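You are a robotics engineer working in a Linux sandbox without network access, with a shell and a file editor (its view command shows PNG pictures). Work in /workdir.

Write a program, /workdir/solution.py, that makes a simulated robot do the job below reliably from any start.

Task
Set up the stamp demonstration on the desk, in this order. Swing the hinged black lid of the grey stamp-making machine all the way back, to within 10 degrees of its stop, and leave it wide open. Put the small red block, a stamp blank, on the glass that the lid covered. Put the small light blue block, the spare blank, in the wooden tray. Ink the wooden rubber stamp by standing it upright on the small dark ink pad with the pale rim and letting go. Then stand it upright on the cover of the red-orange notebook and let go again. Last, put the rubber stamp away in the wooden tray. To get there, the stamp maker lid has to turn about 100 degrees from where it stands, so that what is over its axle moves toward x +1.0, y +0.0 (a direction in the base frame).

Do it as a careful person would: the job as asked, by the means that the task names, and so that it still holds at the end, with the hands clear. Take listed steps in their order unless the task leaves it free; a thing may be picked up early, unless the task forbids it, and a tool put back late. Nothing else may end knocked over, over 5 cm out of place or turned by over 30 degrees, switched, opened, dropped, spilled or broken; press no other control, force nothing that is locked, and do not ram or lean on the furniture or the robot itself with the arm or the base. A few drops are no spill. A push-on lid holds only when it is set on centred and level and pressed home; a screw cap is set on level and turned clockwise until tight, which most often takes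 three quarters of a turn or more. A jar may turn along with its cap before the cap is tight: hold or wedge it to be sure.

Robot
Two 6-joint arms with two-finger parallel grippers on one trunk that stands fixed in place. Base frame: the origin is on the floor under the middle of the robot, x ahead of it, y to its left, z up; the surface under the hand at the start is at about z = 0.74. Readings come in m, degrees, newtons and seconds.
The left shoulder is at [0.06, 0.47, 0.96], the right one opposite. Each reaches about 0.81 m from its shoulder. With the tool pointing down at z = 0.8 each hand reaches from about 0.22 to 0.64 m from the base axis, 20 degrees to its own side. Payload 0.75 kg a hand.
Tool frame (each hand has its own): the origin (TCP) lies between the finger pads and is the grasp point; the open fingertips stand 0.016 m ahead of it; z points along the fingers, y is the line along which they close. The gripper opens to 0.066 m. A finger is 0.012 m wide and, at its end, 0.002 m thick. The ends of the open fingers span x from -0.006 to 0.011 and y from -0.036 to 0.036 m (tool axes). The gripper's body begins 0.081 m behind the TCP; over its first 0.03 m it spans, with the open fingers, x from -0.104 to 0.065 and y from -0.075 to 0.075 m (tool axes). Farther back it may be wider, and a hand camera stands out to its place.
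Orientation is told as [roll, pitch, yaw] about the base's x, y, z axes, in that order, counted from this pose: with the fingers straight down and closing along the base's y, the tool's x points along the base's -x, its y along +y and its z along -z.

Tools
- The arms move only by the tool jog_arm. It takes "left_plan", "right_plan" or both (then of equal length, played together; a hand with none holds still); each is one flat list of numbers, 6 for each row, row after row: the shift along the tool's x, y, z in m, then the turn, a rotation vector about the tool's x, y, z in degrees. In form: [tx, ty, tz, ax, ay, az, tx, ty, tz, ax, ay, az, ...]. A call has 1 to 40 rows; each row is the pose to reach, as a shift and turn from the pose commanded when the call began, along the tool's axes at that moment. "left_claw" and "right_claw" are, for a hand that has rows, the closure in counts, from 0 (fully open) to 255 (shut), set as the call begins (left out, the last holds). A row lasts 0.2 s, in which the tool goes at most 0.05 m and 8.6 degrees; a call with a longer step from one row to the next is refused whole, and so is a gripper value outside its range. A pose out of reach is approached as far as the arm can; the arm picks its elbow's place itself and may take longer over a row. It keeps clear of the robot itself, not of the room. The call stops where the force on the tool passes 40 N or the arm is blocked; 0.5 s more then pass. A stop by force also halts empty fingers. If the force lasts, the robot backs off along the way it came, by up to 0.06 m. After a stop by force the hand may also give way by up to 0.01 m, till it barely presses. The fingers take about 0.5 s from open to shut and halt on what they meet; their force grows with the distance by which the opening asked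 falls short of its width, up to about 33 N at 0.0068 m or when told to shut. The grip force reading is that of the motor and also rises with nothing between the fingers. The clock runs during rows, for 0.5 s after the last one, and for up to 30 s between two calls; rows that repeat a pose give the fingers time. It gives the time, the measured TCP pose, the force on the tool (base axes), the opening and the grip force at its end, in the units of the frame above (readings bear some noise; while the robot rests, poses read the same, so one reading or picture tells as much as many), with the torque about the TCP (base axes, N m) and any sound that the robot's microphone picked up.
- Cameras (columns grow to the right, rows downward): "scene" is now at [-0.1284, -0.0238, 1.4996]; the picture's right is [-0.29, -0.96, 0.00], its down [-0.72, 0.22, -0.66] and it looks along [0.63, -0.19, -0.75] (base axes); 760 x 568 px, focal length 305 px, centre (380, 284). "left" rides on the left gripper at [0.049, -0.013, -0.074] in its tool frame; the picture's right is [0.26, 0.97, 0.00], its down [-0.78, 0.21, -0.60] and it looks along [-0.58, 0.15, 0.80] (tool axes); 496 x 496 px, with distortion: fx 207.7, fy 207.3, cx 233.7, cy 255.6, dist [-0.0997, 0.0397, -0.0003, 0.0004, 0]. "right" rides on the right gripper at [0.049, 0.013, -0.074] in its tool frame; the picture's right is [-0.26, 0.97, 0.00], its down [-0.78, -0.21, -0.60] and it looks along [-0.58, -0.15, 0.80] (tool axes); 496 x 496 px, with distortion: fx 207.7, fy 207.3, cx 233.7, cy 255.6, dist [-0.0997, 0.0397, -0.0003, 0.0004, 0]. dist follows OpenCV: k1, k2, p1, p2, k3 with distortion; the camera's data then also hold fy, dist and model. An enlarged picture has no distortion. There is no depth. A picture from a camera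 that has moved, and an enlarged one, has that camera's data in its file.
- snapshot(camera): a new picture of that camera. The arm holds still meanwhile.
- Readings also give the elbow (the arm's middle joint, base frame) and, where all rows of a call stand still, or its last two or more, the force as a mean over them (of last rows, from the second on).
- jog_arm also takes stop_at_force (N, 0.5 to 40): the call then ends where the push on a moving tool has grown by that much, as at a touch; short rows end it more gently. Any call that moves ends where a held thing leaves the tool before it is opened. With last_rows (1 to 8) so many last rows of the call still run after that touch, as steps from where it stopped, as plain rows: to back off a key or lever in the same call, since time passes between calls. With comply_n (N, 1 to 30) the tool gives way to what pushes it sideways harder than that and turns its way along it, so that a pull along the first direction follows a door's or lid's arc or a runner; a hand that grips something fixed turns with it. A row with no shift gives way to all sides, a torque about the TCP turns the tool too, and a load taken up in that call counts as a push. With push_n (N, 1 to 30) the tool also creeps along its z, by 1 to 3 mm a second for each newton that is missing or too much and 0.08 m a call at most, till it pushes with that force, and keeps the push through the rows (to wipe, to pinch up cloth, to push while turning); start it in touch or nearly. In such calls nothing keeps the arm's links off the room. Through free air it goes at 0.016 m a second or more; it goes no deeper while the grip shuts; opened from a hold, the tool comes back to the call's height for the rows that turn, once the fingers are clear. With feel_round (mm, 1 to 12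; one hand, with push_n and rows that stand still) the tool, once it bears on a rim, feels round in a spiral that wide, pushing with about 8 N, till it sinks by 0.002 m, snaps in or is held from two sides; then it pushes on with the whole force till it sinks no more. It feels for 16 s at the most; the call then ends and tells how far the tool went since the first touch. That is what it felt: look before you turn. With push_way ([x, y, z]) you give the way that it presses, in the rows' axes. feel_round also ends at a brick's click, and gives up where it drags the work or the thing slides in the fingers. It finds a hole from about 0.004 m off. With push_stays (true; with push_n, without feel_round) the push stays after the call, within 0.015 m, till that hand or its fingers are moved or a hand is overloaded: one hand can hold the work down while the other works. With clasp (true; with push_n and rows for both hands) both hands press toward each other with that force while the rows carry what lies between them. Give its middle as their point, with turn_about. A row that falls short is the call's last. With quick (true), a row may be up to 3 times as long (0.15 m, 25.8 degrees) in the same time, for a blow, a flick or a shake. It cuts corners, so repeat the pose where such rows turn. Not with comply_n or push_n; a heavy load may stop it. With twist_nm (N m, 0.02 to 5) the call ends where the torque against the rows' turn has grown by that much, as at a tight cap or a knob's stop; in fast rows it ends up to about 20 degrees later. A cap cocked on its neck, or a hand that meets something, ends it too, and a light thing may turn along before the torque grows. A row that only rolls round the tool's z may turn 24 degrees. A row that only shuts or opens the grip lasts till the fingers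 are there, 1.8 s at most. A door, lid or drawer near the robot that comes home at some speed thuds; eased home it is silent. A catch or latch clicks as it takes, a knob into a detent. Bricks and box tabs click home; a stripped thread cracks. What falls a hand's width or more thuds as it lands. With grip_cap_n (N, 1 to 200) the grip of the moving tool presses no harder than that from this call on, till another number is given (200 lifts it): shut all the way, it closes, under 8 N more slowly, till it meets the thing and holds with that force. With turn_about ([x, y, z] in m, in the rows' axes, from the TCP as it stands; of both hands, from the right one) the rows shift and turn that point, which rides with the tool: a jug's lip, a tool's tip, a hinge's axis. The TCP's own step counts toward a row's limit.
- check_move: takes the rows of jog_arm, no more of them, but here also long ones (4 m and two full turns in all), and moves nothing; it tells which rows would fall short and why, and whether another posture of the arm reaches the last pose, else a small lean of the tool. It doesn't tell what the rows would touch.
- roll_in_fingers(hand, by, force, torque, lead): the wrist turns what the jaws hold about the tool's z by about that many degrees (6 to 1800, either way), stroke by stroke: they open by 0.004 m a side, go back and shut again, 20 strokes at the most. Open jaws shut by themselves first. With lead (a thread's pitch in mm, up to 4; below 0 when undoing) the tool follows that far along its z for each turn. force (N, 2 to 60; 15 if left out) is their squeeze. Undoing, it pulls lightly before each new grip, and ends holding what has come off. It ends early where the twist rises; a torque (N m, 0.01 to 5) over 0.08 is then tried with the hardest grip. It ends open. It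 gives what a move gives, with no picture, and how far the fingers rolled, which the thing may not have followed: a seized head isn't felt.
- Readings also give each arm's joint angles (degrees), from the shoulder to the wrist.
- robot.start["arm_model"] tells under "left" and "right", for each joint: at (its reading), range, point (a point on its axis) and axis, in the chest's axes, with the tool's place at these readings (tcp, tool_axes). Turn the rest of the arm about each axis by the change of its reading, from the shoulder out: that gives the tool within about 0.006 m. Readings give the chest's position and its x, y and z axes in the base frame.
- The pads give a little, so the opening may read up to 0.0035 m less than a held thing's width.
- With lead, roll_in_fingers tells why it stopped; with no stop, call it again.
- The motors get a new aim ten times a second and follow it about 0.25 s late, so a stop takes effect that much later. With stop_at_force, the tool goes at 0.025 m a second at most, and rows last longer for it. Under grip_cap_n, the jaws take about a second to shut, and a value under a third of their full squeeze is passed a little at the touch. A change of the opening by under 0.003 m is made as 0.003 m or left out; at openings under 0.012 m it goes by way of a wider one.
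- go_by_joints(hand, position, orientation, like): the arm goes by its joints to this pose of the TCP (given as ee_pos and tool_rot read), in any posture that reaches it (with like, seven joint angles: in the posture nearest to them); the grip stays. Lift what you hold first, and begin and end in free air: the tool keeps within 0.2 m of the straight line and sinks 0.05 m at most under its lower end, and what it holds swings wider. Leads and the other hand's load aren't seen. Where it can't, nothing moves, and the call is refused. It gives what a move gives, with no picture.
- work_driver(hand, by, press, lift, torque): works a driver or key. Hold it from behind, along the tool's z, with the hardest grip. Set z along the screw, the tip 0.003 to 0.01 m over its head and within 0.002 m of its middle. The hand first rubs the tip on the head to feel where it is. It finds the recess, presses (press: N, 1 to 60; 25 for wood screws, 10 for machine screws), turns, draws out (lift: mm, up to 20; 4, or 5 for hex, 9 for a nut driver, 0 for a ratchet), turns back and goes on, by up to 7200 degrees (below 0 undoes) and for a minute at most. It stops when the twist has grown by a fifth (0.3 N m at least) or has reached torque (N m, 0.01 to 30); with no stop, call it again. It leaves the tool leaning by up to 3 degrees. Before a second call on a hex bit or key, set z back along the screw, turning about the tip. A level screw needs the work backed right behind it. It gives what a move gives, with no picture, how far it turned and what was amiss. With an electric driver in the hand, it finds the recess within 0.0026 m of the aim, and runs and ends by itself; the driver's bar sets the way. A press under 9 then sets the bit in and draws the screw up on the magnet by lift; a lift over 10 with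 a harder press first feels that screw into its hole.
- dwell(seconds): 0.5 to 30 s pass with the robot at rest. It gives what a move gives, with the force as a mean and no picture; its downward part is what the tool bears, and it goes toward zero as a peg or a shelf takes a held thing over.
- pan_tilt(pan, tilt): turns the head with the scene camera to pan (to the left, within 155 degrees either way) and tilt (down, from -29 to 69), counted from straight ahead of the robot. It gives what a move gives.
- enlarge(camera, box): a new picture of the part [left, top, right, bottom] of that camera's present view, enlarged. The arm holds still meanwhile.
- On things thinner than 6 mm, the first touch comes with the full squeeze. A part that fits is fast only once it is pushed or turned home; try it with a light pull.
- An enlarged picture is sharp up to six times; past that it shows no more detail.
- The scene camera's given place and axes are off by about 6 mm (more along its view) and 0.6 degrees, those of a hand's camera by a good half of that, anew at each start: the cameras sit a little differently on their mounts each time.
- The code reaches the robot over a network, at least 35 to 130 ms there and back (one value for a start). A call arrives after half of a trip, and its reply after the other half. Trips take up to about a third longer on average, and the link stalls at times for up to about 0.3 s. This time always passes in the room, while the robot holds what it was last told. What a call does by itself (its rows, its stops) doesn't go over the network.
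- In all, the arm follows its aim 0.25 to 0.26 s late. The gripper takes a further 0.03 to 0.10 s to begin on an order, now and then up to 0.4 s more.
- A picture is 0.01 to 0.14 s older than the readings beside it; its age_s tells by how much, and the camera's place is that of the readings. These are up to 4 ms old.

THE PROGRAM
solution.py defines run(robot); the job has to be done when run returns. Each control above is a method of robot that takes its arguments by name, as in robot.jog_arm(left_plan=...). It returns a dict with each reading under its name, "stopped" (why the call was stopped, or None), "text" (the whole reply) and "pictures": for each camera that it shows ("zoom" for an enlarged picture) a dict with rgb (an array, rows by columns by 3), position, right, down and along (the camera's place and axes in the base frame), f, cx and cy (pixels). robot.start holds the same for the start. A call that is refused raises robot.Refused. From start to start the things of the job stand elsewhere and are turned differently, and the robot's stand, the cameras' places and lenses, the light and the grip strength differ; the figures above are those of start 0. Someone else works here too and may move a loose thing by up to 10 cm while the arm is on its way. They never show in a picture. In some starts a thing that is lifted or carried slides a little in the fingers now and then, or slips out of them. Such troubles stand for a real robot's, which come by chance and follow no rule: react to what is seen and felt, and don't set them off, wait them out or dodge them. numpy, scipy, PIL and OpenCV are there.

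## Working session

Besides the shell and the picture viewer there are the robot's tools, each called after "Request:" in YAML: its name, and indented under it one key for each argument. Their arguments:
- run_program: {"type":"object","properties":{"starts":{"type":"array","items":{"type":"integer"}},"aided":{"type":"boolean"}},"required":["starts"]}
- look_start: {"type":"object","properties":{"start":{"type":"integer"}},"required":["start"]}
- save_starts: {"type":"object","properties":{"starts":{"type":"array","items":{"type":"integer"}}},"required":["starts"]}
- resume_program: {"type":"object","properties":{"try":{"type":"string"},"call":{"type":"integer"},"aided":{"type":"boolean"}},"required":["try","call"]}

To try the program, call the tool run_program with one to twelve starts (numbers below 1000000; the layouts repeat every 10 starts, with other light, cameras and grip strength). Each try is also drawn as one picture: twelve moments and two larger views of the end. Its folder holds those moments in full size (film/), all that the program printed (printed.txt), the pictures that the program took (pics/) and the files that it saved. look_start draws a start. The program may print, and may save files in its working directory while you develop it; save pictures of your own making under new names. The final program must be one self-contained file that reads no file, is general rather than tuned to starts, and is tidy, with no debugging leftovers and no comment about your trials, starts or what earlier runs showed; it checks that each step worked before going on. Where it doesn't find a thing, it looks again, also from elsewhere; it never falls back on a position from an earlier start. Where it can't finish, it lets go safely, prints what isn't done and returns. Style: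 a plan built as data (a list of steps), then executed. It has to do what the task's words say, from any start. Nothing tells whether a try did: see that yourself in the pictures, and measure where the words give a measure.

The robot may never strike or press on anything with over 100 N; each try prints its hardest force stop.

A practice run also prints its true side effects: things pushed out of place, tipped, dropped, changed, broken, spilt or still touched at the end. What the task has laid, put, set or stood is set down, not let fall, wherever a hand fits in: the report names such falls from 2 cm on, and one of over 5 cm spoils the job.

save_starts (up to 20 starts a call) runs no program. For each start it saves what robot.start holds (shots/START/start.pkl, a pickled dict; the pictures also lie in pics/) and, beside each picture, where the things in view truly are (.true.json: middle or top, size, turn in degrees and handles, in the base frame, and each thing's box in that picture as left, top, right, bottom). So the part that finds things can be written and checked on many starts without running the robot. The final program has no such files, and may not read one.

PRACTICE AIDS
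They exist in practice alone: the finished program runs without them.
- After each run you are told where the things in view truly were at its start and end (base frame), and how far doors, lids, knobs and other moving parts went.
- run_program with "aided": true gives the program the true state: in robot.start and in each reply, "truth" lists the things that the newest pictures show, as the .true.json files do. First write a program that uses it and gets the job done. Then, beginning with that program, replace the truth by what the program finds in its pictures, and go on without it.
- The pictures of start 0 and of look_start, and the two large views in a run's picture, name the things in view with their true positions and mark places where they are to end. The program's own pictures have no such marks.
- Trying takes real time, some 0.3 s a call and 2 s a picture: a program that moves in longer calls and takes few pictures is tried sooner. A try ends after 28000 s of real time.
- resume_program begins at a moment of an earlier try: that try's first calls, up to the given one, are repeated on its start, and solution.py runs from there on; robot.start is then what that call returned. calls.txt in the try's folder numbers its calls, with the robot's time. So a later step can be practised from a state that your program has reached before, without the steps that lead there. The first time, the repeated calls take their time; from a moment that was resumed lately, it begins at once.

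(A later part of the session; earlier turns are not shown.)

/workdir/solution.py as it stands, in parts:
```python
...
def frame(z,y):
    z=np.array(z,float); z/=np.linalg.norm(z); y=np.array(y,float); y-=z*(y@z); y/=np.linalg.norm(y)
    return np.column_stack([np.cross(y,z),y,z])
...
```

View /workdir/tmp/a.png

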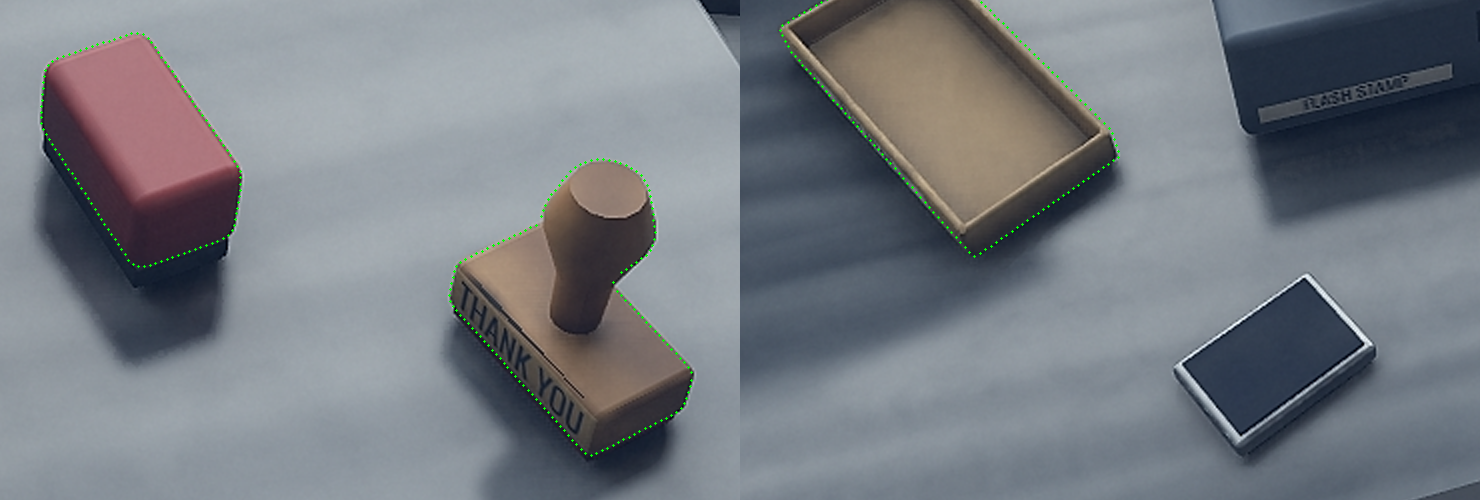

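```bash
mkdir -p /workdir/src && cd /workdir/src && cat > a_geometry.py <<'EOF'
"""Sets up the stamp demonstration on the desk.

The job is the list of steps in PLAN.  Things are found by fitting their outlines to the
pictures; the same fits calibrate the arms and the cameras.  Poses are 4 x 4 matrices in the
base frame, lengths are in metres and angles in degrees unless a name says otherwise.
"""
import itertools
from dataclasses import dataclass, field

import cv2
import numpy as np
from scipy.spatial.transform import Rotation

DESK = 0.74
UP = np.array([0.0, 0.0, 1.0])


class Trouble(Exception):
    """An attempt did not work out; the step may be tried again."""


# ----------------------------------------------------------------------------- poses

def shift(x=0.0, y=0.0, z=0.0):
    pose = np.eye(4)
    pose[:3, 3] = x, y, z
    return pose


def turn(axis, degrees):
    """Turn about "x", "y" or "z"; an array of angles gives an array of poses."""
    angle = np.radians(degrees)
    i, j = {"x": (1, 2), "y": (2, 0), "z": (0, 1)}[axis]
    pose = np.tile(np.eye(4), np.shape(angle) + (1, 1))
    pose[..., i, i] = pose[..., j, j] = np.cos(angle)
    pose[..., j, i] = np.sin(angle)
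    pose[..., i, j] = -np.sin(angle)
    return pose


def nudge(step):
    """The pose for a shift and a rotation vector (radians), six numbers in all."""
    pose = shift(*step[:3])
    pose[:3, :3] = cv2.Rodrigues(np.array(step[3:], float))[0]
    return pose


def step_between(start, end):
    """The inverse of nudge: the step from one pose to another, in the axes of the first."""
    pose = invert(start) @ end
    return np.r_[pose[:3, 3], Rotation.from_matrix(pose[:3, :3]).as_rotvec()]


def invert(pose):
    return np.linalg.inv(pose)


def carry(pose, points):
    return points @ np.swapaxes(pose[..., :3, :3], -1, -2) + pose[..., None, :3, 3]


def moved(pose, vector):
    pose = pose.copy()
    pose[..., :3, 3] += vector
    return pose


def distance(a, b):
    return float(np.linalg.norm(a[:3, 3] - b[:3, 3]))


def unit(vector):
    return vector / np.linalg.norm(vector, axis=-1, keepdims=True)


def line(start, end, pace, swing=6.0):
    """Poses along the straight way to end, at most pace and swing apart."""
    step = step_between(start, end)
    count = max(np.linalg.norm(step[:3]) / pace, np.degrees(np.linalg.norm(step[3:])) / swing)
    count = max(1, int(np.ceil(count)))
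    return [start @ nudge(step * i / count) for i in range(1, count + 1)]


POINTING_DOWN = turn("y", 180)


# ----------------------------------------------------------------------------- the robot's build

SHOULDERS = {"left": shift(0.06, 0.47, 0.96), "right": shift(0.06, -0.47, 0.96)}
UPPER_ARM, FOREARM, HAND_LENGTH, ELBOW_KINK = 0.3059, 0.3, 0.1998, 11.31
FULL_GAP = 0.066

# The joints stay within these bounds, which keep the elbow bent and the wrist off its
# singular line, and cost more the nearer they come to them.
JOINT_LOW = np.array([-120.0, -70.0, 22.0, -135.0, 14.0, -163.0])
JOINT_HIGH = np.array([120.0, 65.0, 165.0, 135.0, 118.0, 163.0])
JOINT_EASE = np.array([10.0, 12.0, 22.0, 50.0, 20.0, 25.0])


def links(side, joints):
    """The poses of the elbow and of the tool."""
    q = np.moveaxis(np.asarray(joints, float), -1, 0)
    upper = SHOULDERS[side] @ turn("z", q[0]) @ turn("y", q[1] + ELBOW_KINK)
    elbow = upper @ shift(z=UPPER_ARM) @ turn("y", q[2] - ELBOW_KINK - 90)
    wrist = elbow @ shift(FOREARM) @ turn("x", q[3]) @ turn("y", q[4]) @ turn("x", q[5])
    return elbow, wrist @ turn("y", 90) @ shift(z=HAND_LENGTH)


def joints_for(side, tool):
    """The joint angles for tool poses; NaN where they are out of reach."""
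    reach = tool[..., :3, 3] - HAND_LENGTH * tool[..., :3, 2] - SHOULDERS[side][:3, 3]
    far = np.linalg.norm(reach, axis=-1)
    with np.errstate(invalid="ignore"):
        rise = np.arccos((UPPER_ARM**2 + far**2 - FOREARM**2) / (2 * UPPER_ARM * far))
        bend = np.arccos((far**2 - UPPER_ARM**2 - FOREARM**2) / (2 * UPPER_ARM * FOREARM))
    waist = np.degrees(np.arctan2(reach[..., 1], reach[..., 0]))
    shoulder = 90 - ELBOW_KINK - np.degrees(np.arcsin(reach[..., 2] / far) + rise)
    elbow = ELBOW_KINK + np.degrees(bend)
    w = turn("y", 90 - shoulder - elbow) @ turn("z", -waist) @ tool @ turn("y", -90)
    wrist = np.degrees([np.arctan2(w[..., 1, 0], -w[..., 2, 0]),
                        np.arccos(np.clip(w[..., 0, 0], -1, 1)),
                        np.arctan2(w[..., 0, 1], w[..., 0, 2])])
    return np.stack([waist, shoulder, elbow, *wrist], -1)


def strain(joints):
    """The cost of postures: 0 when comfortable, infinite when out of bounds."""
    room = np.minimum(joints - JOINT_LOW, JOINT_HIGH - joints)
    cost = (np.clip(1 - room / JOINT_EASE, 0, None) ** 2).sum(-1)
    return np.where((room >= 0).all(-1), cost, np.inf)


def finger_balls(gap):
    """Balls (x, y, z, radius) that fill the two fingers, in the tool frame."""
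    rows = [(0.0025, 0.004, 0.012, 0.004), (0.001, 0.007, 0.002, 0.005), (0, 0.010, -0.009, 0.007),
            (0, 0.013, -0.023, 0.010), (0, 0.015, -0.042, 0.013), (0, 0.013, -0.064, 0.014)]
    return np.array([(middle + i * half, j * (gap / 2 + radius - 0.001), z, radius)
                     for middle, half, z, radius in rows for i in (-1, 1) for j in (-1, 1)])


HAND_BALLS = np.array(
    [(x, y, -0.096, 0.017) for x in (-0.016, 0.016) for y in (-0.061, -0.037, -0.012, 0.012, 0.037, 0.061)]
    + [(0.049, y, -0.076, 0.017) for y in (-0.013, 0.013)]
    + [(-0.088, 0, -0.122, 0.032), (-0.045, 0, -0.125, 0.028), (0, 0, -0.135, 0.032),
       (0, 0, -0.17, 0.036), (0, 0, -0.2, 0.036)])
FOREARM_BALLS = np.array([(x, 0, 0, 0.04) for x in np.linspace(0.05, 0.26, 5)])
EOF
cat > b_things.py <<'EOF'


# ----------------------------------------------------------------------------- the things

@dataclass
class Solid:
    """A box that the arms keep clear of."""
    pose: np.ndarray
    half: np.ndarray

    @classmethod
    def spanning(cls, xs, ys, zs, pose=np.eye(4)):
        low, high = np.transpose([xs, ys, zs])
        return cls(pose @ shift(*(low + high) / 2), (high - low) / 2)

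    def at(self, pose):
        return Solid(pose @ self.pose, self.half)

    def gap_to(self, points):
        out = np.abs((points - self.pose[:3, 3]) @ self.pose[:3, :3]) - self.half
        return np.linalg.norm(np.maximum(out, 0), axis=-1) + np.minimum(out.max(-1), 0)

    def corners(self):
        return carry(self.pose, box_points(*np.c_[-self.half, self.half]))


def box_points(xs, ys, zs, rounding=0.0):
    """Points whose hull is a box, with rounded edges if asked."""
    low, high = np.transpose([xs, ys, zs])
    signs = np.array(list(itertools.product((-1, 1), repeat=3)))
    bulges = unit(np.array(list(itertools.product((0.0, 1.0), repeat=3))[1:]))
    reach = (high - low) / 2 - rounding + rounding * bulges
    return np.unique(((low + high) / 2 + signs[:, None] * reach).reshape(-1, 3), axis=0)


def lathe_points(*profile):
    """Points whose hull is the solid turned from (radius, height) pairs."""
    angles = np.radians(np.arange(0, 360, 22.5))
    return np.array([(r * np.cos(a), r * np.sin(a), z) for r, z in profile for a in angles])


def both(half):
    return -half, half


@dataclass
class Patch:
    """A piece of a thing that shows in one colour: a union of convex hulls."""
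    colour: str
    hulls: list
    facing: tuple = None


@dataclass
class Thing:
    """A thing's build, in a frame whose origin is the middle of its foot."""
    patches: list
    solids: list
    balls: np.ndarray = None
    grasps: list = field(default_factory=list)
    width: float = 0.0


def blank_grasps():
    """(tool pose in the blank's frame, cost): across its narrow sides, leaning if need be."""
    return [(shift(0, 0, 0.025 + abs(lean) * 1.5e-4) @ turn("z", flip + skew) @ turn("x", lean)
             @ turn("y", pitch) @ POINTING_DOWN,
             (pitch / 60) ** 2 + (lean / 15) ** 2 + (skew / 14) ** 2)
            for flip in (0, 180) for pitch in range(-50, 51, 10)
            for lean in (0, -8, 8, -16, 16, -24, 24) for skew in (0, -10, 10)]


def stamp_grasps():
    """(tool pose in the stamp's frame, cost): on its knob, from any side."""
    return [(shift(0, 0, 0.058) @ turn("z", around) @ turn("y", pitch) @ POINTING_DOWN,
             (pitch / 50) ** 2)
            for around in range(0, 360, 15) for pitch in range(-60, 31, 10)]


def blank(colour):
    return Thing(
        [Patch(colour, [box_points(both(0.031), both(0.017), (0.008, 0.038), 0.005)])],
        [Solid.spanning(both(0.031), both(0.017), (0, 0.038))],
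        np.array([(x, y, z, 0.008) for x in (-0.024, -0.008, 0.008, 0.024)
                  for y in both(0.01) for z in (0.008, 0.03)]),
        blank_grasps(), 0.034)


# The stamp maker's front faces its own -x.  The lid is given in the machine's frame when shut.
HINGE = shift(0.093, 0, 0.15)
LID_STOP = 100.0
LID_BAR = shift(-0.085, 0, 0.129)
GLASS = shift(0.009, 0, 0.092)
LID_SOLIDS = [Solid.spanning((-0.057, 0.093), both(0.07), (0.092, 0.15)),
              Solid.spanning((-0.091, -0.057), both(0.042), (0.123, 0.135))]
TRAY_INSIDE, TRAY_FLOOR = np.array([0.094, 0.0415]), 0.005
PAD_TOP = 0.015
COVER, COVER_TOP = np.array([0.045, 0.07]), 0.008

THINGS = {
    "stamp maker": Thing(
        [Patch("yellow", [box_points((-0.098, -0.082), (-0.101, -0.075), (0.091, 0.098), 0.001)]),
         Patch("lighter", [box_points((0.004, 0.054), (0.076, 0.107), (0.0905, 0.0905))], (0, 0, 1)),
         Patch("lighter", [box_points((-0.12, -0.12), (-0.011, 0.099), (0.0195, 0.032))], (-1, 0, 0)),
         Patch("darker", [box_points((-0.12, -0.12), (-0.0935, -0.0277), (0.047, 0.072))], (-1, 0, 0))],
        [Solid.spanning(both(0.12), both(0.11), (0, 0.09)),
         Solid.spanning((0.093, 0.11), both(0.07), (0.09, 0.15)),
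         Solid.spanning((-0.102, -0.078), (-0.105, -0.071), (0.09, 0.104)),
         Solid.spanning((0.0, 0.05), (0.078, 0.106), (0.09, 0.13))]),
    "red blank": blank("red"),
    "blue blank": blank("blue"),
    "rubber stamp": Thing(
        [Patch("brown", [box_points(both(0.032), both(0.017), (0.004, 0.022), 0.003),
                         lathe_points((0.007, 0.022), (0.008, 0.045)),
                         lathe_points((0.008, 0.045), (0.015, 0.06), (0.011, 0.074))])],
        [Solid.spanning(both(0.032), both(0.017), (0, 0.022)),
         Solid.spanning(both(0.013), both(0.013), (0.022, 0.074))],
        np.array([(x, y, 0.009, 0.009) for x in (-0.024, -0.008, 0.008, 0.024) for y in both(0.009)]
                 + [(0, 0, 0.06, 0.015)]),
        stamp_grasps(), 0.03),
    "tray": Thing(
        [Patch("tan", [box_points(both(0.1), both(0.0475), (0, 0.025), 0.002)])],
        [Solid.spanning(both(0.1), ys, (0, 0.025)) for ys in ((-0.0475, -0.0415), (0.0415, 0.0475))]
        + [Solid.spanning(xs, both(0.0475), (0, 0.025)) for xs in ((-0.1, -0.094), (0.094, 0.1))]),
    "ink pad": Thing(
        [Patch("darker", [box_points(both(0.0385), both(0.026), (PAD_TOP, PAD_TOP))], (0, 0, 1))],
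        [Solid.spanning(both(0.0425), both(0.03), (0, PAD_TOP))]),
    "notebook": Thing(
        [Patch("orange", [box_points(both(COVER[0]), both(COVER[1]), (0.007, COVER_TOP))])],
        [Solid.spanning(both(COVER[0]), both(COVER[1]), (0, COVER_TOP))]),
}
DESK_SOLID = Solid.spanning((0.0, 1.5), (-1.0, 1.5), (DESK - 0.1, DESK))
ROBOT_BOARD = Solid.spanning((-0.3, 0.18), both(0.62), (DESK, 0.84))
EOF
cat > d_planner.py <<'EOF'


# ----------------------------------------------------------------------------- planning

HOVER = 0.07
GRIP_OPENINGS = (0.066, 0.054)


def spheres(pose, balls):
    centres = carry(pose, balls[:, :3])
    return centres, np.broadcast_to(balls[:, 3], centres.shape[:-1])


def least_gap(solids, centres, radii):
    return np.min([(solid.gap_to(centres) - radii).min(-1) for solid in solids], axis=0)


def arm_gap(side, joints, opening, solids, sag=0.0):
    """How far forearm, hand and fingers stay from the solids, for each posture."""
    elbow, tool = links(side, joints)
    hand = spheres(moved(tool, -sag * UP), np.vstack([finger_balls(opening), HAND_BALLS]))
    return np.minimum(least_gap(solids, *hand), least_gap(solids, *spheres(elbow, FOREARM_BALLS)))


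def tightness(gap, least, ample):
    """The cost of a gap: 0 from ample on, infinite below least."""
    return np.where(gap < least, np.inf, 3 * np.clip((ample - gap) / (ample - least), 0, None) ** 2)


def way_out(tool):
    """The direction in which the hand comes to a thing on the desk and leaves it."""
    return unit(UP - 0.5 * tool[..., :3, 2])


def visit_cost(side, tools, opening, solids, floors):
    """The cost of coming down to each tool pose: strain on the arm and nearness to things."""
    stages = np.stack([moved(tools, way_out(tools) * back) for back in (0, HOVER / 3, HOVER)])
    joints = joints_for(side, stages)
    cost = strain(joints).max(0)
    free = np.isfinite(cost)
    if free.any():
        around = arm_gap(side, joints[:, free], opening, solids).min(0)
        below = arm_gap(side, joints[0, free], opening, floors)
        cost[free] += tightness(around, 0.003, 0.022) + tightness(below, 0.002, 0.008)
    return cost


@dataclass
class Grip:
    """A way to take a thing: the hand, its pose in the thing's frame, and its opening."""
    side: str
    grasp: np.ndarray
    opening: float
    cost: float


def grips_for(world, name, side, pose):
    """The ways in which a hand can take the thing at that pose, the best first."""
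    grasps, costs = map(np.array, zip(*THINGS[name].grasps))
    solids, floors = world.obstacles(name, pose)
    tools = pose @ grasps
    options = np.array([costs + visit_cost(side, tools, opening, solids, floors) + 0.8 * rank
                        for rank, opening in enumerate(GRIP_OPENINGS)])
    best, opening = options.min(0), options.argmin(0)
    return [Grip(side, grasps[i], GRIP_OPENINGS[opening[i]], best[i])
            for i in np.argsort(best) if np.isfinite(best[i])]


def release_opening(name):
    return THINGS[name].width + 0.018


def best_landing(world, name, grips, spots):
    """(cost, grip, spot) of the cheapest way to set the thing on one of the (pose, cost) spots."""
    best = (np.inf, None, None)
    if not grips or not spots:
        return best
    side = grips[0].side
    poses, spot_costs = map(np.array, zip(*spots))
    tools = poses[None] @ np.array([grip.grasp for grip in grips])[:, None]
    base = np.array([grip.cost for grip in grips])[:, None] + spot_costs
    bound = (base + strain(joints_for(side, tools))).ravel()
    solids, floors = world.obstacles(name, poses[0])
    for batch in np.array_split(np.argsort(bound), len(bound) // 400 + 1):
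        if bound[batch[0]] >= best[0]:
            break
        g, s = np.unravel_index(batch, base.shape)
        cost = base[g, s] + visit_cost(side, tools[g, s], release_opening(name), solids, floors)
        i = cost.argmin()
        if cost[i] < best[0]:
            best = (cost[i], grips[g[i]], poses[s[i]])
    return best


def route(side, start, goal, opening, solids, load=None):
    """Postures from start to goal that pass over the solids, no higher than they need to."""
    def raised(joints, lift, draw):
        return np.clip(joints + [0, -lift - draw / 2, draw, 0, lift - draw / 2, 0],
                       np.minimum(JOINT_LOW + 3, joints), np.maximum(JOINT_HIGH - 3, joints))

    def gaps(joints):
        gap = arm_gap(side, joints, opening, solids, sag=0.012)
        if load is not None:
            tool = moved(links(side, joints)[1], -0.012 * UP)
            gap = np.minimum(gap, least_gap(solids, *spheres(tool, load)))
        return gap

    vias = [(0, 0), (5, 0), (11, 0), (18, 0), (28, 0), (40, 0), (6, 25), (16, 25), (28, 25)]
    least = min(0.008, gaps(np.array([start, goal])).min() - 0.003)
    best_cost, best = np.inf, None
    for first, second in itertools.product(vias, repeat=2):
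        knots = np.array([start, raised(start, *first), raised(goal, *second), goal])
        legs = np.abs(np.diff(knots, axis=0)).max(1)
        length = np.linalg.norm(np.diff(knots, axis=0)[:, :3], axis=1).sum() / 40
        if length >= best_cost:
            continue
        path = np.vstack([np.linspace(a, b, int(leg / 2.5) + 2)[1:]
                          for a, b, leg in zip(knots, knots[1:], legs)])
        gap = gaps(path)
        cost = length + 4 * np.mean(tightness(gap, least, 0.03)) + tightness(gap.min(), least, 0.03)
        if cost < best_cost:
            best_cost, best = cost, path
    if best is None:
        raise Trouble(f"no clear way for the {side} arm")
    return best


def footprint(name, pose):
    """The corners of the thing's lowest solid, seen from above."""
    return THINGS[name].solids[0].at(pose).corners()[:, :2]


def fit_within(name, pose, half):
    """How far the thing at that pose stays inside a rectangle around the origin."""
    return float((half - np.abs(footprint(name, pose))).min())


def spots_within(name, frame, half, offsets, turns, least, ample):
    """(pose, cost) for standing the thing within a rectangle; the middle is liked best."""
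    spots = []
    for (x, y), angle in itertools.product(offsets, turns):
        pose = shift(x, y) @ turn("z", angle)
        cost = tightness(fit_within(name, pose, half), least, ample) + np.hypot(x, y) / 0.1
        if np.isfinite(cost):
            spots.append((frame @ pose, float(cost)))
    return spots


def glass_spots(world, name):
    return spots_within(name, world.pose("stamp maker") @ GLASS, np.array([0.049, 0.0545]),
                        [(0, 0)], range(0, 360, 10), 0.005, 0.018)


def pad_spots(world, name):
    return spots_within(name, world.pose("ink pad") @ shift(z=PAD_TOP), np.array([0.0425, 0.03]),
                        [(0, 0)], range(0, 360, 5), 0.003, 0.0105)


def cover_spots(world, name):
    offsets = itertools.product((-0.01, 0, 0.01), (-0.03, -0.015, 0, 0.015, 0.03))
    return spots_within(name, world.pose("notebook") @ shift(z=COVER_TOP), COVER,
                        list(offsets), range(0, 360, 15), 0.005, 0.014)


def tray_spots(world, name):
    """The first thing goes to one end of the tray, which leaves room for the second."""
    places = (-0.05, -0.04, 0.04, 0.05) if name == "blue blank" else np.arange(-0.05, 0.051, 0.01)
    spots = spots_within(name, world.pose("tray") @ shift(z=TRAY_FLOOR), TRAY_INSIDE,
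                         [(x, 0) for x in places], range(0, 360, 15), 0.005, 0.018)
    return spaced(world, name, spots, 0.008, 0.03, beside="tray")


def spaced(world, name, spots, least, ample, beside=None):
    """The spots, priced by their nearness to other things."""
    solids = [ROBOT_BOARD] + world.solids(name, beside)
    gaps = least_gap(solids, *spheres(np.array([pose for pose, _ in spots]), THINGS[name].balls))
    return [(pose, cost + extra) for (pose, cost), extra in zip(spots, tightness(gaps, least, ample))
            if np.isfinite(extra)]


def relay_spots(world, name, side):
    """Free spots on the desk from which the given hand can take the thing over."""
    spots = []
    for x, y in itertools.product(np.arange(0.26, 0.43, 0.025), np.arange(-0.2, 0.201, 0.025)):
        far = np.hypot(*(SHOULDERS[side][:2, 3] - (x, y)))
        cost = (max(far - 0.52, 0) / 0.07) ** 2 + (max(0.29 - x, 0) / 0.04) ** 2
        if far < 0.68:
            spots += [(shift(x, y, DESK) @ turn("z", angle), cost) for angle in range(0, 360, 30)]
    return sorted(spaced(world, name, spots, 0.015, 0.05), key=lambda spot: spot[1])[:360]
EOF
cat > e_motion.py <<'EOF'


# ----------------------------------------------------------------------------- moving

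class Arm:
    """One arm.  It takes true tool poses and commands the readings that go with them."""

    def __init__(self, robot, world, side):
        self.robot, self.world, self.side = robot, world, side
        self.commanded = world.read_tool(side)
        self.opening = FULL_GAP

    @property
    def tool(self):
        return self.world.tool(self.side)

    @property
    def gap(self):
        return self.world.readings[f"{self.side}_finger_gap"]

    def play(self, readings, **options):
        """Command these tool readings, a row each; False if the arm was stopped."""
        for first in range(0, len(readings), 40):
            part = readings[first:first + 40]
            steps = np.array([step_between(self.commanded, pose) for pose in part])
            rows = np.c_[steps[:, :3], np.degrees(steps[:, 3:])].ravel().tolist()
            reply = self.robot.jog_arm(**{f"{self.side}_plan": rows}, **options)
            self.world.readings = reply
            self.commanded = self.world.read_tool(self.side) if reply["stopped"] else part[-1]
            self.trace(reply)
            if reply["stopped"]:
                return False
        return True

    def follow(self, tools, pace, rest=1, **options):
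        """Go through the true tool poses, with rows at most pace apart."""
        rows, last = [], self.commanded
        goals = [self.world.reading_for(self.side, tool) for tool in tools]
        for goal, beyond in zip(goals, goals[1:] + [None]):
            if beyond is None or len(line(last, beyond, pace)) > 1:
                rows += line(last, goal, pace)
                last = goal
        return self.play(rows + [last] * rest, **options)

    def travel(self, goal, pace=0.035):
        """Go round whatever is in the way to a tool pose in free air."""
        held = self.world.held_by(self.side)
        load = None
        if held:
            balls = THINGS[held].balls
            load = np.c_[carry(invert(self.tool) @ self.world.pose(held), balls[:, :3]), balls[:, 3]]
        solids = [DESK_SOLID, ROBOT_BOARD] + self.world.solids(held)
        start, end = joints_for(self.side, np.array([self.tool, goal]))
        if not np.isfinite(strain(end)):
            raise Trouble(f"out of the {self.side} arm's reach")
        path = route(self.side, start, end, self.gap, solids, load)
        if not self.follow(list(links(self.side, path)[1]), pace):
            raise Trouble(f"the {self.side} arm was stopped on its way")

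    def reach(self, goal, pace=0.012, tolerance=0.002, tries=2):
        """Go straight to a near tool pose and take up what the soft joints leave."""
        aim = self.world.reading_for(self.side, goal)
        free = self.play(line(self.commanded, aim, pace) + [aim])
        for _ in range(tries):
            miss = step_between(self.world.read_tool(self.side), aim)
            if not free or np.linalg.norm(miss[:3]) < tolerance or np.linalg.norm(miss[:3]) > 0.03:
                break
            free = self.play(line(self.commanded, self.commanded @ nudge(miss), pace))
        return free

    def slide(self, vector, pace=0.012):
        """Shift the commanded pose."""
        return self.play(line(self.commanded, moved(self.commanded, vector), pace))

    def open_to(self, opening, rows=2, **options):
        claw = int(round(255 * np.clip(1 - opening / FULL_GAP, 0, 1)))
        self.play([self.commanded] * rows, **{f"{self.side}_claw": claw}, **options)

    def park(self):
        """Wait high up and to the side, out of the other arm's way and the head's view."""
        self.travel(moved(SHOULDERS[self.side], (0.26, 0, 0.14)) @ POINTING_DOWN)

    def trace(self, reply):  # DEV
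        miss = step_between(self.commanded, self.world.read_tool(self.side))  # DEV
        print(f"      {self.side[0]} t={reply['time']} p={np.round(self.tool[:3, 3], 3)} lag={np.round(self.commanded[:3, :3] @ miss[:3] * 1000, 1)} {np.degrees(np.linalg.norm(miss[3:])):.1f} F={reply[self.side + '_ft_force']} gap={self.gap} q={np.round(joints_for(self.side, self.tool))}", reply['stopped'] or '', *[f'{k}: {v}' for k, v in reply.items() if 'sound' in k or 'hear' in k or 'short' in k])  # DEV
EOF
cat > ../dev/aided_world.py <<'EOF'

import pickle, time
NAMES={'finished work tray':'tray','rubber stamp':'rubber stamp','ink pad':'ink pad','pocket notebook':'notebook'}
class World:
    def __init__(s, robot):
        s.robot=robot; s.readings=robot.start; s.poses={}; s.held={}; s.lid=0.0; s.log=[]; s.all={}
        s.take(robot.start)
    def take(s,r):
        blanks=[t for t in r['truth'] if 'blank' in t['name']]
        for t in r['truth']:
            n=NAMES.get(t['name'])
            if t['name']=='stamp maker lid':
                s.poses['stamp maker']=shift(t['pivot'][0]-0.093,t['pivot'][1],DESK); s.lid=t['now']
            if 'blank' in t['name']:
                if 'blue blank' not in s.poses: n='red blank' if t is blanks[0] else 'blue blank'
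                elif len(blanks)==2: n='red blank' if t is blanks[0] else 'blue blank'
                else: n=min(('red blank','blue blank'),key=lambda k:np.linalg.norm(s.pose(k)[:3,3]-t['centre']))
            if n:
                s.poses[n]=shift(*t['centre'][:2],t['foot_top_z'][0])@turn('z',t['yaw']); s.all[n]=t
    def read_tool(s,side):
        T=shift(*s.readings[side+'_ee_pos']); T[:3,:3]=Rotation.from_euler('xyz',s.readings[side+'_tool_rot'],degrees=True).as_matrix()
        return T@POINTING_DOWN
    def tool(s,side): return s.read_tool(side)
    def reading_for(s,side,T): return T
    def held_by(s,side): return next((n for n,(h,_) in s.held.items() if h==side),None)
    def pose(s,n): return s.tool(s.held[n][0])@s.held[n][1] if n in s.held else s.poses[n]
    def solids(s,*but):
        out=[x.at(s.pose(n)) for n in s.poses if n not in but for x in THINGS[n].solids]
        return out+[x.at(s.pose('stamp maker')@HINGE@turn('y',s.lid)@invert(HINGE)) for x in LID_SOLIDS]
    def obstacles(s,name,pose):
        solids=[DESK_SOLID,ROBOT_BOARD]+s.solids(name)
        low=[x.corners()[:,2].max()<pose[2,3]+0.004 for x in solids]
        return [x for x,l in zip(solids,low) if not l],[x for x,l in zip(solids,low) if l]
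    def snap(s,cam,tag,box=None):
        r=s.robot.enlarge(camera=cam,box=box) if box else s.robot.snapshot(camera=cam)
        s.take(r)
        s.log.append(dict(cam=cam,tag=tag,pic=r['pictures']['zoom' if box else cam],truth=r.get('truth'),all=dict(s.all),lid=s.lid,held=dict(s.held),poses=dict(s.poses),read={k:v for k,v in s.readings.items() if k not in('pictures','text','truth')}))
        print('    snap',len(s.log)-1,cam,tag,[(n,s.all[n]['centre'],s.all[n]['yaw'],s.all[n]['tilt'],s.all[n]['foot_top_z'][0]) for n in s.all if n in tag], s.lid if 'lid' in tag else '')
    def zoom(s,p,half,tag=''):
        c=s.robot.start['pictures']['scene']; d=np.asarray(p)-c['position']
        z=d@c['along']; u=c['cx']+c['f']*d@c['right']/z; v=c['cy']+c['f']*d@c['down']/z; w=c['f']*half/z
        s.snap('scene',tag,[int(max(0,u-w*1.33)),int(max(0,v-w)),int(min(760,u+w*1.33)),int(min(568,v+w))])

def facing(side,x,y,z,pitch=0,spin=0):
    d=np.array([x,y])-SHOULDERS[side][:2,3]
    return shift(x,y,z)@turn('z',np.degrees(np.arctan2(d[1],d[0]))+spin)@turn('y',-pitch)@POINTING_DOWN
def bar_tool(w,angle,back=0.0):
    m=w.pose('stamp maker'); bar=m@HINGE@turn('y',angle)@invert(HINGE)@LID_BAR
    T=m@turn('z',5+angle*0.1)@turn('y',90+20+angle*0.1)@turn('z',-90)
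    T[:3,3]=bar[:3,3]; return T@shift(z=-0.002-back)
def open_lid(w,arms):
    a=arms['right']; a.open_to(0.036)
    a.travel(moved(bar_tool(w,0,0.06),0.02*UP)); a.reach(bar_tool(w,0,0.05)); w.snap('right','lid pre')
    a.reach(bar_tool(w,0)); a.open_to(0,grip_cap_n=15)
    a.follow([bar_tool(w,t) for t in range(3,104,3)],0.012); w.snap('right','lid top')
    a.open_to(0.06,grip_cap_n=200); a.slide(-0.07*a.tool[:3,2]+0.015*UP); w.snap('right','lid left')
    w.lid=100
def move(w,arms,name,spots_of,label):
    for hop in range(3):
        t0=time.time()
        grips={s:grips_for(w,name,s,w.pose(name)) for s in arms}
        plans=[best_landing(w,name,grips[s][:150],spots_of(w,name)) for s in arms]
        cost,grip,spot=min(plans,key=lambda p:p[0]); final=cost<4.5
        print(name,label,'direct',[round(float(p[0]),2) for p in plans],'grip',[round(g[0].cost,2) if g else None for g in grips.values()])
        if not final:
            c2=min([best_landing(w,name,grips[s][:100],relay_spots(w,name,o)) for s,o in (('left','right'),('right','left')) if grips[s] and (not grips[o] or grips[o][0].cost>grips[s][0].cost)],key=lambda p:p[0])
            if hop>0 and np.isfinite(cost): final=True
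            else: cost,grip,spot=c2
        print('  plan',grip.side,'final' if final else 'relay',round(cost,2),grip.opening,np.round(spot[:3,3],3),'%.1fs'%(time.time()-t0))
        a=arms[grip.side]
        for o in arms.values():
            if o is not a and abs(o.tool[1,3])<0.44: o.park()
        a.open_to(grip.opening)
        for k in range(3):
            P=w.pose(name); T=P@grip.grasp; a.travel(moved(T,way_out(T)*HOVER)); w.snap(a.side,name+' hover')
            if distance(P,w.pose(name))<0.01: break
            print('MOVED',name); grip=best_landing(w,name,grips_for(w,name,a.side,w.pose(name))[:150],spots_of(w,name) if final else [(spot,0)])[1]
        T=w.pose(name)@grip.grasp
        a.reach(moved(T,way_out(T)*0.025),tries=0); w.snap(a.side,name+' near')
        a.reach(T); w.snap(a.side,name+' at')
        a.open_to(0); w.held[name]=(a.side,invert(a.tool)@w.pose(name)); w.snap(a.side,name+' shut')
        a.slide(0.06*UP); w.snap(a.side,name+' lifted')
        if a.gap<0.015: print('LOST'); del w.held[name]; w.zoom(w.pose(name)[:3,3],0.15,name+' lost'); return False
        g=[Grip(a.side,invert(w.held[name][1]),0,0)]
        for k in range(2):
            c,_,sp=best_landing(w,name,g,spots_of(w,name) if final else [(spot,0)])
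            T=sp@g[0].grasp
            if k==0 or distance(sp,spot)>0.02: a.travel(moved(T,way_out(T)*0.055),0.025); w.snap(a.side,name+' over '+label*final)
            spot=sp
        if a.gap<0.015: print('LOST'); del w.held[name]; w.zoom(w.pose(name)[:3,3],0.15,name+' lost'); return False
        a.reach(moved(T,UP*0.015),tries=1); w.snap(a.side,name+' low '+label*final)
        for k in range(4):
            z=a.tool[2,3]; a.slide(-UP*(0.014 if k==0 else 0.004),0.005); print('   down',round((z-a.tool[2,3])*1000,1),'left',round((a.tool[2,3]-T[2,3])*1000,1))
        w.snap(a.side,name+' down '+label*final)
        del w.held[name]; a.open_to(release_opening(name))
        a.slide(way_out(a.tool)*0.085); w.snap(a.side,name+' after '+label*final)
        if final: return True
def run(robot):
    w=World(robot); arms={s:Arm(robot,w,s) for s in SHOULDERS}
    try:
        for a in arms.values():
            if abs(a.tool[1,3])<0.44: a.park()
        w.zoom((0.47,-0.3,0.76),0.21,'survey'); w.zoom((0.44,0.08,0.76),0.21,'survey')
        for s,views in (('right',[(0.44,-0.33,0.97,0,0),(0.33,-0.1,0.96,0,-30)]),('left',[(0.36,0.1,0.96,0,0),(0.33,-0.02,0.95,15,-20)])):
            for v in views: arms[s].travel(facing(s,*v)); w.snap(s,'survey')
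            arms[s].park()
        open_lid(w,arms)
        for n,f,l in (('red blank',glass_spots,'glass'),('blue blank',tray_spots,'tray'),('rubber stamp',pad_spots,'ink pad'),('rubber stamp',cover_spots,'notebook'),('rubber stamp',tray_spots,'tray')):
            if not move(w,arms,n,f,l): break
        for a in arms.values():
            if abs(a.tool[1,3])<0.44: a.park()
        w.zoom((0.55,-0.15,0.87),0.21,'end lid'); w.zoom(w.pose('tray')[:3,3],0.12,'end')
    finally:
        pickle.dump(w.log,open('log.pkl','wb'))
EOF
cat a_geometry.py b_things.py d_planner.py e_motion.py ../dev/aided_world.py > ../solution.py
cd /workdir; cat > dev/fake.py <<'EOF'
import pickle, json, sys, numpy as np, os
ns={}; exec(open('/workdir/solution.py').read(),ns); globals().update(ns)
s=int(sys.argv[1])
st=pickle.load(open(f'/workdir/shots/{s}/start.pkl','rb')); st['truth']=json.load(open(f'/workdir/shots/{s}/pics/000_scene.true.json'))['things']
w=World(type('R',(),{'start':st})); w.lid=100
for t in (0,30,60,100,103): print(np.round(joints_for('right',bar_tool(w,t))),end=' ')
print()
import time
for name,f in (('red blank',glass_spots),('blue blank',tray_spots),('rubber stamp',pad_spots),('rubber stamp',cover_spots),('rubber stamp',tray_spots)):
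    for hop in range(2):
        t0=time.time()
        grips={s:grips_for(w,name,s,w.pose(name)) for s in SHOULDERS}
        plans=[best_landing(w,name,grips[s][:150],f(w,name)) for s in SHOULDERS]
        cost,grip,spot=min(plans,key=lambda p:p[0]); final=cost<4.5 or hop
        if not final:
            cost,grip,spot=min([best_landing(w,name,grips[s][:100],relay_spots(w,name,o)) for s,o in (('left','right'),('right','left')) if grips[s] and (not grips[o] or grips[o][0].cost>grips[s][0].cost)],key=lambda p:p[0])
        T=w.pose(name)@grip.grasp
        print('  ',name[:6],f.__name__[:5],'direct',[round(float(p[0]),1) for p in plans],grip.side,'final' if final else 'relay',round(cost,1),'grip',round(grip.cost,1),grip.opening,'tilt',round(np.degrees(np.arccos(-T[2,2]))),'lean',round(np.degrees(np.arcsin(T[2,1]))),np.round(spot[:2,3],2),'%.1fs'%(time.time()-t0))
        w.poses[name]=spot
        if final: break
EOF
for s in 0 1 2 3 6 9; do python3 dev/fake.py $s; done
```

```text
[  54.   34.  108. -112.   50.   53.] [ 51.  21. 106. -98.  39.  30.] [ 44.  20.  90. -72.  31.  -5.] [ 34.  38.  49. -27.  37. -58.] [ 33.  41.  45. -25.  39. -61.] 
   red bl glass direct [inf, 3.1] right final 3.1 grip 3.1 0.054 tilt 41 lean 8 [ 0.58 -0.13] 0.2s
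   blue b tray_ direct [inf, inf] right relay 0.3 grip 0.2 0.066 tilt 30 lean 0 [0.29 0.12] 0.2s
   blue b tray_ direct [1.5, inf] left final 1.5 grip 0.0 0.066 tilt 0 lean 0 [0.5  0.12] 0.3s
   rubber pad_s direct [inf, 0.0] right final 0.0 grip 0.0 0.066 tilt 0 lean 0 [ 0.31 -0.01] 0.1s
   rubber cover direct [1.4, 0.0] right final 0.0 grip 0.0 0.066 tilt 0 lean 0 [ 0.28 -0.22] 0.3s
   rubber tray_ direct [4.6, inf] right relay 0.2 grip 0.2 0.066 tilt 20 lean 0 [0.29 0.1 ] 0.2s
   rubber tray_ direct [0.4, inf] left final 0.4 grip 0.0 0.066 tilt 10 lean 0 [0.57 0.16] 0.2s
[  64.   36.  104. -101.   55.   48.] [ 61.  23. 102. -90.  47.  27.] [ 53.  21.  88. -72.  39.  -1.] [ 41.  36.  54. -37.  39. -46.] [ 40.  38.  50. -35.  40. -49.] 
   red bl glass direct [inf, 1.5] right final 1.5 grip 1.5 0.066 tilt 41 lean 8 [ 0.53 -0.08] 0.2s
   blue b tray_ direct [inf, inf] right relay 0.2 grip 0.1 0.066 tilt 20 lean 0 [0.29 0.05] 0.3s
   blue b tray_ direct [1.5, inf] left final 1.5 grip 0.0 0.066 tilt 0 lean 0 [0.5  0.14] 0.2s
   rubber pad_s direct [inf, inf] right relay 0.0 grip 0.0 0.066 tilt 0 lean 0 [0.29 0.05] 0.2s
   rubber pad_s direct [0.0, 6.6] left final 0.0 grip 0.0 0.066 tilt 0 lean 0 [0.24 0.23] 0.2s
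   rubber cover direct [0.2, inf] left final 0.2 grip 0.2 0.066 tilt 20 lean 0 [ 0.3  -0.11] 0.2s
   rubber tray_ direct [0.6, inf] left final 0.6 grip 0.2 0.066 tilt 20 lean 0 [0.58 0.13] 0.2s
[  58.   39.   98. -103.   50.   45.] [ 55.  27.  95. -90.  42.  23.] [ 48.  26.  79. -67.  36. -10.] [ 38.  51.  27. -27.  48. -59.] [37. nan nan nan nan nan] 
   red bl glass direct [inf, 1.1] right final 1.1 grip 1.1 0.066 tilt 41 lean 8 [ 0.58 -0.08] 0.1s
   blue b tray_ direct [inf, inf] right relay 2.6 grip 2.0 0.066 tilt 41 lean 8 [0.29 0.15] 0.2s
   blue b tray_ direct [1.7, inf] left final 1.7 grip 0.0 0.066 tilt 0 lean 0 [0.49 0.13] 0.2s
   rubber pad_s direct [inf, 0.0] right final 0.0 grip 0.0 0.066 tilt 10 lean 0 [0.35 0.03] 0.1s
   rubber cover direct [0.2, 0.0] right final 0.0 grip 0.0 0.066 tilt 10 lean 0 [ 0.26 -0.13] 0.3s
   rubber tray_ direct [0.6, inf] left final 0.6 grip 0.2 0.066 tilt 20 lean 0 [0.55 0.17] 0.2s
[  64.   36.  104. -101.   55.   48.] [ 61.  23. 102. -90.  47.  27.] [ 53.  21.  88. -72.  39.  -1.] [ 41.  36.  54. -37.  39. -46.] [ 40.  38.  50. -35.  40. -49.] 
   red bl glass direct [inf, 2.6] right final 2.6 grip 2.6 0.054 tilt 40 lean 0 [ 0.53 -0.08] 0.2s
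   blue b tray_ direct [inf, inf] right relay 0.1 grip 0.0 0.066 tilt 10 lean 0 [ 0.31 -0.  ] 0.2s
   blue b tray_ direct [1.5, inf] left final 1.5 grip 0.0 0.066 tilt 0 lean 0 [0.56 0.25] 0.2s
   rubber pad_s direct [inf, 0.1] right final 0.1 grip 0.0 0.066 tilt 10 lean 0 [0.22 0.07] 0.1s
   rubber cover direct [0.7, 0.2] right final 0.2 grip 0.2 0.066 tilt 10 lean 0 [ 0.23 -0.15] 0.3s
   rubber tray_ direct [3.1, inf] left final 3.1 grip 2.7 0.054 tilt 50 lean 0 [0.56 0.17] 0.2s
[  54.   34.  108. -112.   50.   53.] [ 51.  21. 106. -98.  39.  30.] [ 44.  20.  90. -72.  31.  -5.] [ 34.  38.  49. -27.  37. -58.] [ 33.  41.  45. -25.  39. -61.] 
   red bl glass direct [inf, 0.4] right final 0.4 grip 0.4 0.066 tilt 40 lean 0 [ 0.58 -0.13] 0.2s
   blue b tray_ direct [inf, inf] right relay 0.1 grip 0.1 0.066 tilt 10 lean 0 [0.31 0.05] 0.2s
   blue b tray_ direct [1.5, inf] left final 1.5 grip 0.0 0.066 tilt 0 lean 0 [0.49 0.19] 0.3s
   rubber pad_s direct [inf, 0.0] right final 0.0 grip 0.0 0.066 tilt 0 lean 0 [ 0.38 -0.05] 0.1s
   rubber cover direct [inf, 0.0] right final 0.0 grip 0.0 0.066 tilt 0 lean 0 [ 0.27 -0.27] 0.2s
   rubber tray_ direct [inf, inf] right relay 0.0 grip 0.0 0.066 tilt 0 lean 0 [0.29 0.02] 0.2s
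   rubber tray_ direct [0.4, inf] left final 0.4 grip 0.0 0.066 tilt 10 lean 0 [0.57 0.19] 0.2s
[  64.   36.  104. -101.   55.   48.] [ 61.  23. 102. -90.  47.  27.] [ 53.  21.  88. -72.  39.  -1.] [ 41.  36.  54. -37.  39. -46.] [ 40.  38.  50. -35.  40. -49.] 
   red bl glass direct [inf, 3.2] right final 3.2 grip 2.4 0.066 tilt 31 lean -8 [ 0.53 -0.08] 0.1s
   blue b tray_ direct [inf, inf] right relay 2.3 grip 2.2 0.066 tilt 41 lean 8 [0.29 0.05] 0.1s
   blue b tray_ direct [1.5, inf] left final 1.5 grip 0.0 0.066 tilt 0 lean 0 [0.51 0.2 ] 0.3s
   rubber pad_s direct [inf, 0.7] right final 0.7 grip 0.6 0.066 tilt 40 lean 0 [0.32 0.16] 0.1s
   rubber cover direct [0.2, 0.7] left final 0.2 grip 0.2 0.066 tilt 20 lean 0 [ 0.28 -0.11] 0.3s
   rubber tray_ direct [0.6, inf] left final 0.6 grip 0.2 0.066 tilt 20 lean 0 [0.52 0.12] 0.2s
```

```bash
cd /workdir; python3 - <<'EOF'
p='dev/aided_world.py'; s=open(p).read()
s=s.replace("turn('z',5+angle*0.1)@turn('y',90+20+angle*0.1)","turn('z',5+angle*0.15)@turn('y',90+20)")
s=s.replace("import pickle, time\n","import pickle, time, builtins\n_f=open('log.txt','w')\ndef print(*a): builtins.print(*a,file=_f,flush=True)\n")
open(p,'w').write(s)
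EOF
cd src; cat a_geometry.py b_things.py d_planner.py e_motion.py ../dev/aided_world.py > ../solution.py; cd /workdir/tmp; python3 ../dev/fake.py 2; cat log.txt | head -1
```

```text
Traceback (most recent call last):
  File "/workdir/tmp/../dev/fake.py", line 6, in <module>
    for t in (0,30,60,100,103): print(np.round(joints_for('right',bar_tool(w,t))),end=' ')
                                ~~~~~^^^^^^^^^^^^^^^^^^^^^^^^^^^^^^^^^^^^^^^^^^^^^^^^^^^^^
TypeError: print() got an unexpected keyword argument 'end'
```

Request:
run_program:
  starts: [0,9]
  aided: true

```text
start 0: the program ran to its end; ended at 80 s after 41 calls; force stops 1, the hardest at 40 N; side effects: none; picture: runs/005_start0/film.png
truly, at the start (base frame, m): stamp maker lid middle [0.571, -0.13, 0.872], turned to -0.0 degrees (shut 0.0, open 100.0); self-inking stamp blank middle [0.465, -0.306, 0.759], turned 7.0 degrees; self-inking stamp blank middle [0.641, -0.313, 0.759], turned 49.0 degrees; finished work tray middle [0.531, 0.137, 0.752], turned -152.0 degrees; rubber stamp middle [0.375, -0.398, 0.777], turned -167.0 degrees; ink pad middle [0.31, -0.011, 0.747], turned 114.0 degrees; pocket notebook middle [0.276, -0.224, 0.744], turned -179.0 degrees; flash key of the stamp maker middle [0.48, -0.218, 0.835], slid to -0.0 (shut 0.0, open 0.004); order clipboard middle [0.39, 0.39, 0.744], turned -90.0 degrees
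truly, at the end (base frame, m): stamp maker lid middle [0.642, -0.13, 0.981], turned to 88.0 degrees (shut 0.0, open 100.0); self-inking stamp blank middle [0.466, -0.307, 0.759], turned 8.0 degrees; stamp maker glass top [0.58, -0.13, 0.832], turned -90.0 degrees; self-inking stamp blank middle [0.641, -0.313, 0.759], turned 49.0 degrees; finished work tray middle [0.531, 0.137, 0.752], turned -152.0 degrees; rubber stamp middle [0.375, -0.398, 0.777], turned -167.0 degrees; ink pad middle [0.31, -0.011, 0.747], turned 114.0 degrees; pocket notebook middle [0.276, -0.224, 0.744], turned -179.0 degrees; order clipboard middle [0.39, 0.39, 0.744], turned -90.0 degrees; flash key of the stamp maker middle [0.48, -0.218, 0.835], slid to -0.0 (shut 0.0, open 0.004); invitation sample album middle [0.402, 0.765, 0.762], turned -98.0 degrees
truly, parts that move: stamp maker lid turns from 0 (shut) to 100 (open) degrees: -0 at the start, -0 to 98.2 on the way, 88 at the end; flash key of the stamp maker slides from 0 (shut) to 4 (open) mm: -0 at the start, -0 to -0 on the way, -0 at the end; stamp maker power switch turns from -25 (shut) to 25 (open) degrees: -25 at the start, -25 to -25 on the way, -25 at the end

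start 9: the program crashed; ended at 78 s after 39 calls; force stops 0; side effects: stamp blank is still touched; picture: runs/005_start9/film.png
truly, at the start (base frame, m): stamp maker lid middle [0.521, -0.08, 0.872], turned to -0.0 degrees (shut 0.0, open 100.0); self-inking stamp blank middle [0.481, -0.236, 0.759], turned -134.0 degrees; self-inking stamp blank middle [0.712, -0.305, 0.759], turned 70.0 degrees; finished work tray middle [0.513, 0.16, 0.752], turned 96.0 degrees; rubber stamp middle [0.399, -0.277, 0.777], turned -41.0 degrees; ink pad middle [0.322, 0.165, 0.747], turned 70.0 degrees; pocket notebook middle [0.285, -0.113, 0.744], turned -175.0 degrees; flash key of the stamp maker middle [0.43, -0.168, 0.835], slid to -0.0 (shut 0.0, open 0.004); order clipboard middle [0.34, 0.44, 0.744], turned -90.0 degrees
truly, at the end (base frame, m): stamp maker lid middle [0.591, -0.08, 0.981], turned to 87.1 degrees (shut 0.0, open 100.0); self-inking stamp blank middle [0.47, -0.236, 0.799], turned -126.0 degrees; stamp maker glass top [0.53, -0.08, 0.832], turned -90.0 degrees; self-inking stamp blank middle [0.712, -0.305, 0.759], turned 70.0 degrees; finished work tray middle [0.513, 0.16, 0.752], turned 96.0 degrees; rubber stamp middle [0.399, -0.277, 0.777], turned -41.0 degrees; ink pad middle [0.322, 0.165, 0.747], turned 70.0 degrees; pocket notebook middle [0.285, -0.113, 0.744], turned -175.0 degrees; flash key of the stamp maker middle [0.43, -0.168, 0.835], slid to -0.0 (shut 0.0, open 0.004); stamp maker middle [0.52, -0.08, 0.815], turned -90.0 degrees; stamp maker power switch middle [0.54, 0.012, 0.85], turned to -25.0 degrees (shut -25.0, open 25.0); order clipboard middle [0.34, 0.44, 0.744], turned -90.0 degrees; stamp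 offer sign middle [0.76, 0.402, 1.05], turned -78.0 degrees
truly, parts that move: stamp maker lid turns from 0 (shut) to 100 (open) degrees: -0 at the start, -0 to 98 on the way, 87.1 at the end; flash key of the stamp maker slides from 0 (shut) to 4 (open) mm: -0 at the start, -0 to -0 on the way, -0 at the end; stamp maker power switch turns from -25 (shut) to 25 (open) degrees: -25 at the start, -25 to -25 on the way, -25 at the end
Traceback (most recent call last):
  File "solution.py", line 664, in run
    if not move(w,arms,n,f,l): break
           ~~~~^^^^^^^^^^^^^^
  File "solution.py", line 642, in move
    T=sp@g[0].grasp
      ~~^~~~~~~~~~~
ValueError: matmul: Input operand 0 does not have enough dimensions (has 0, gufunc core with signature (n?,k),(k,m?)->(n?,m?) requires 1)
```

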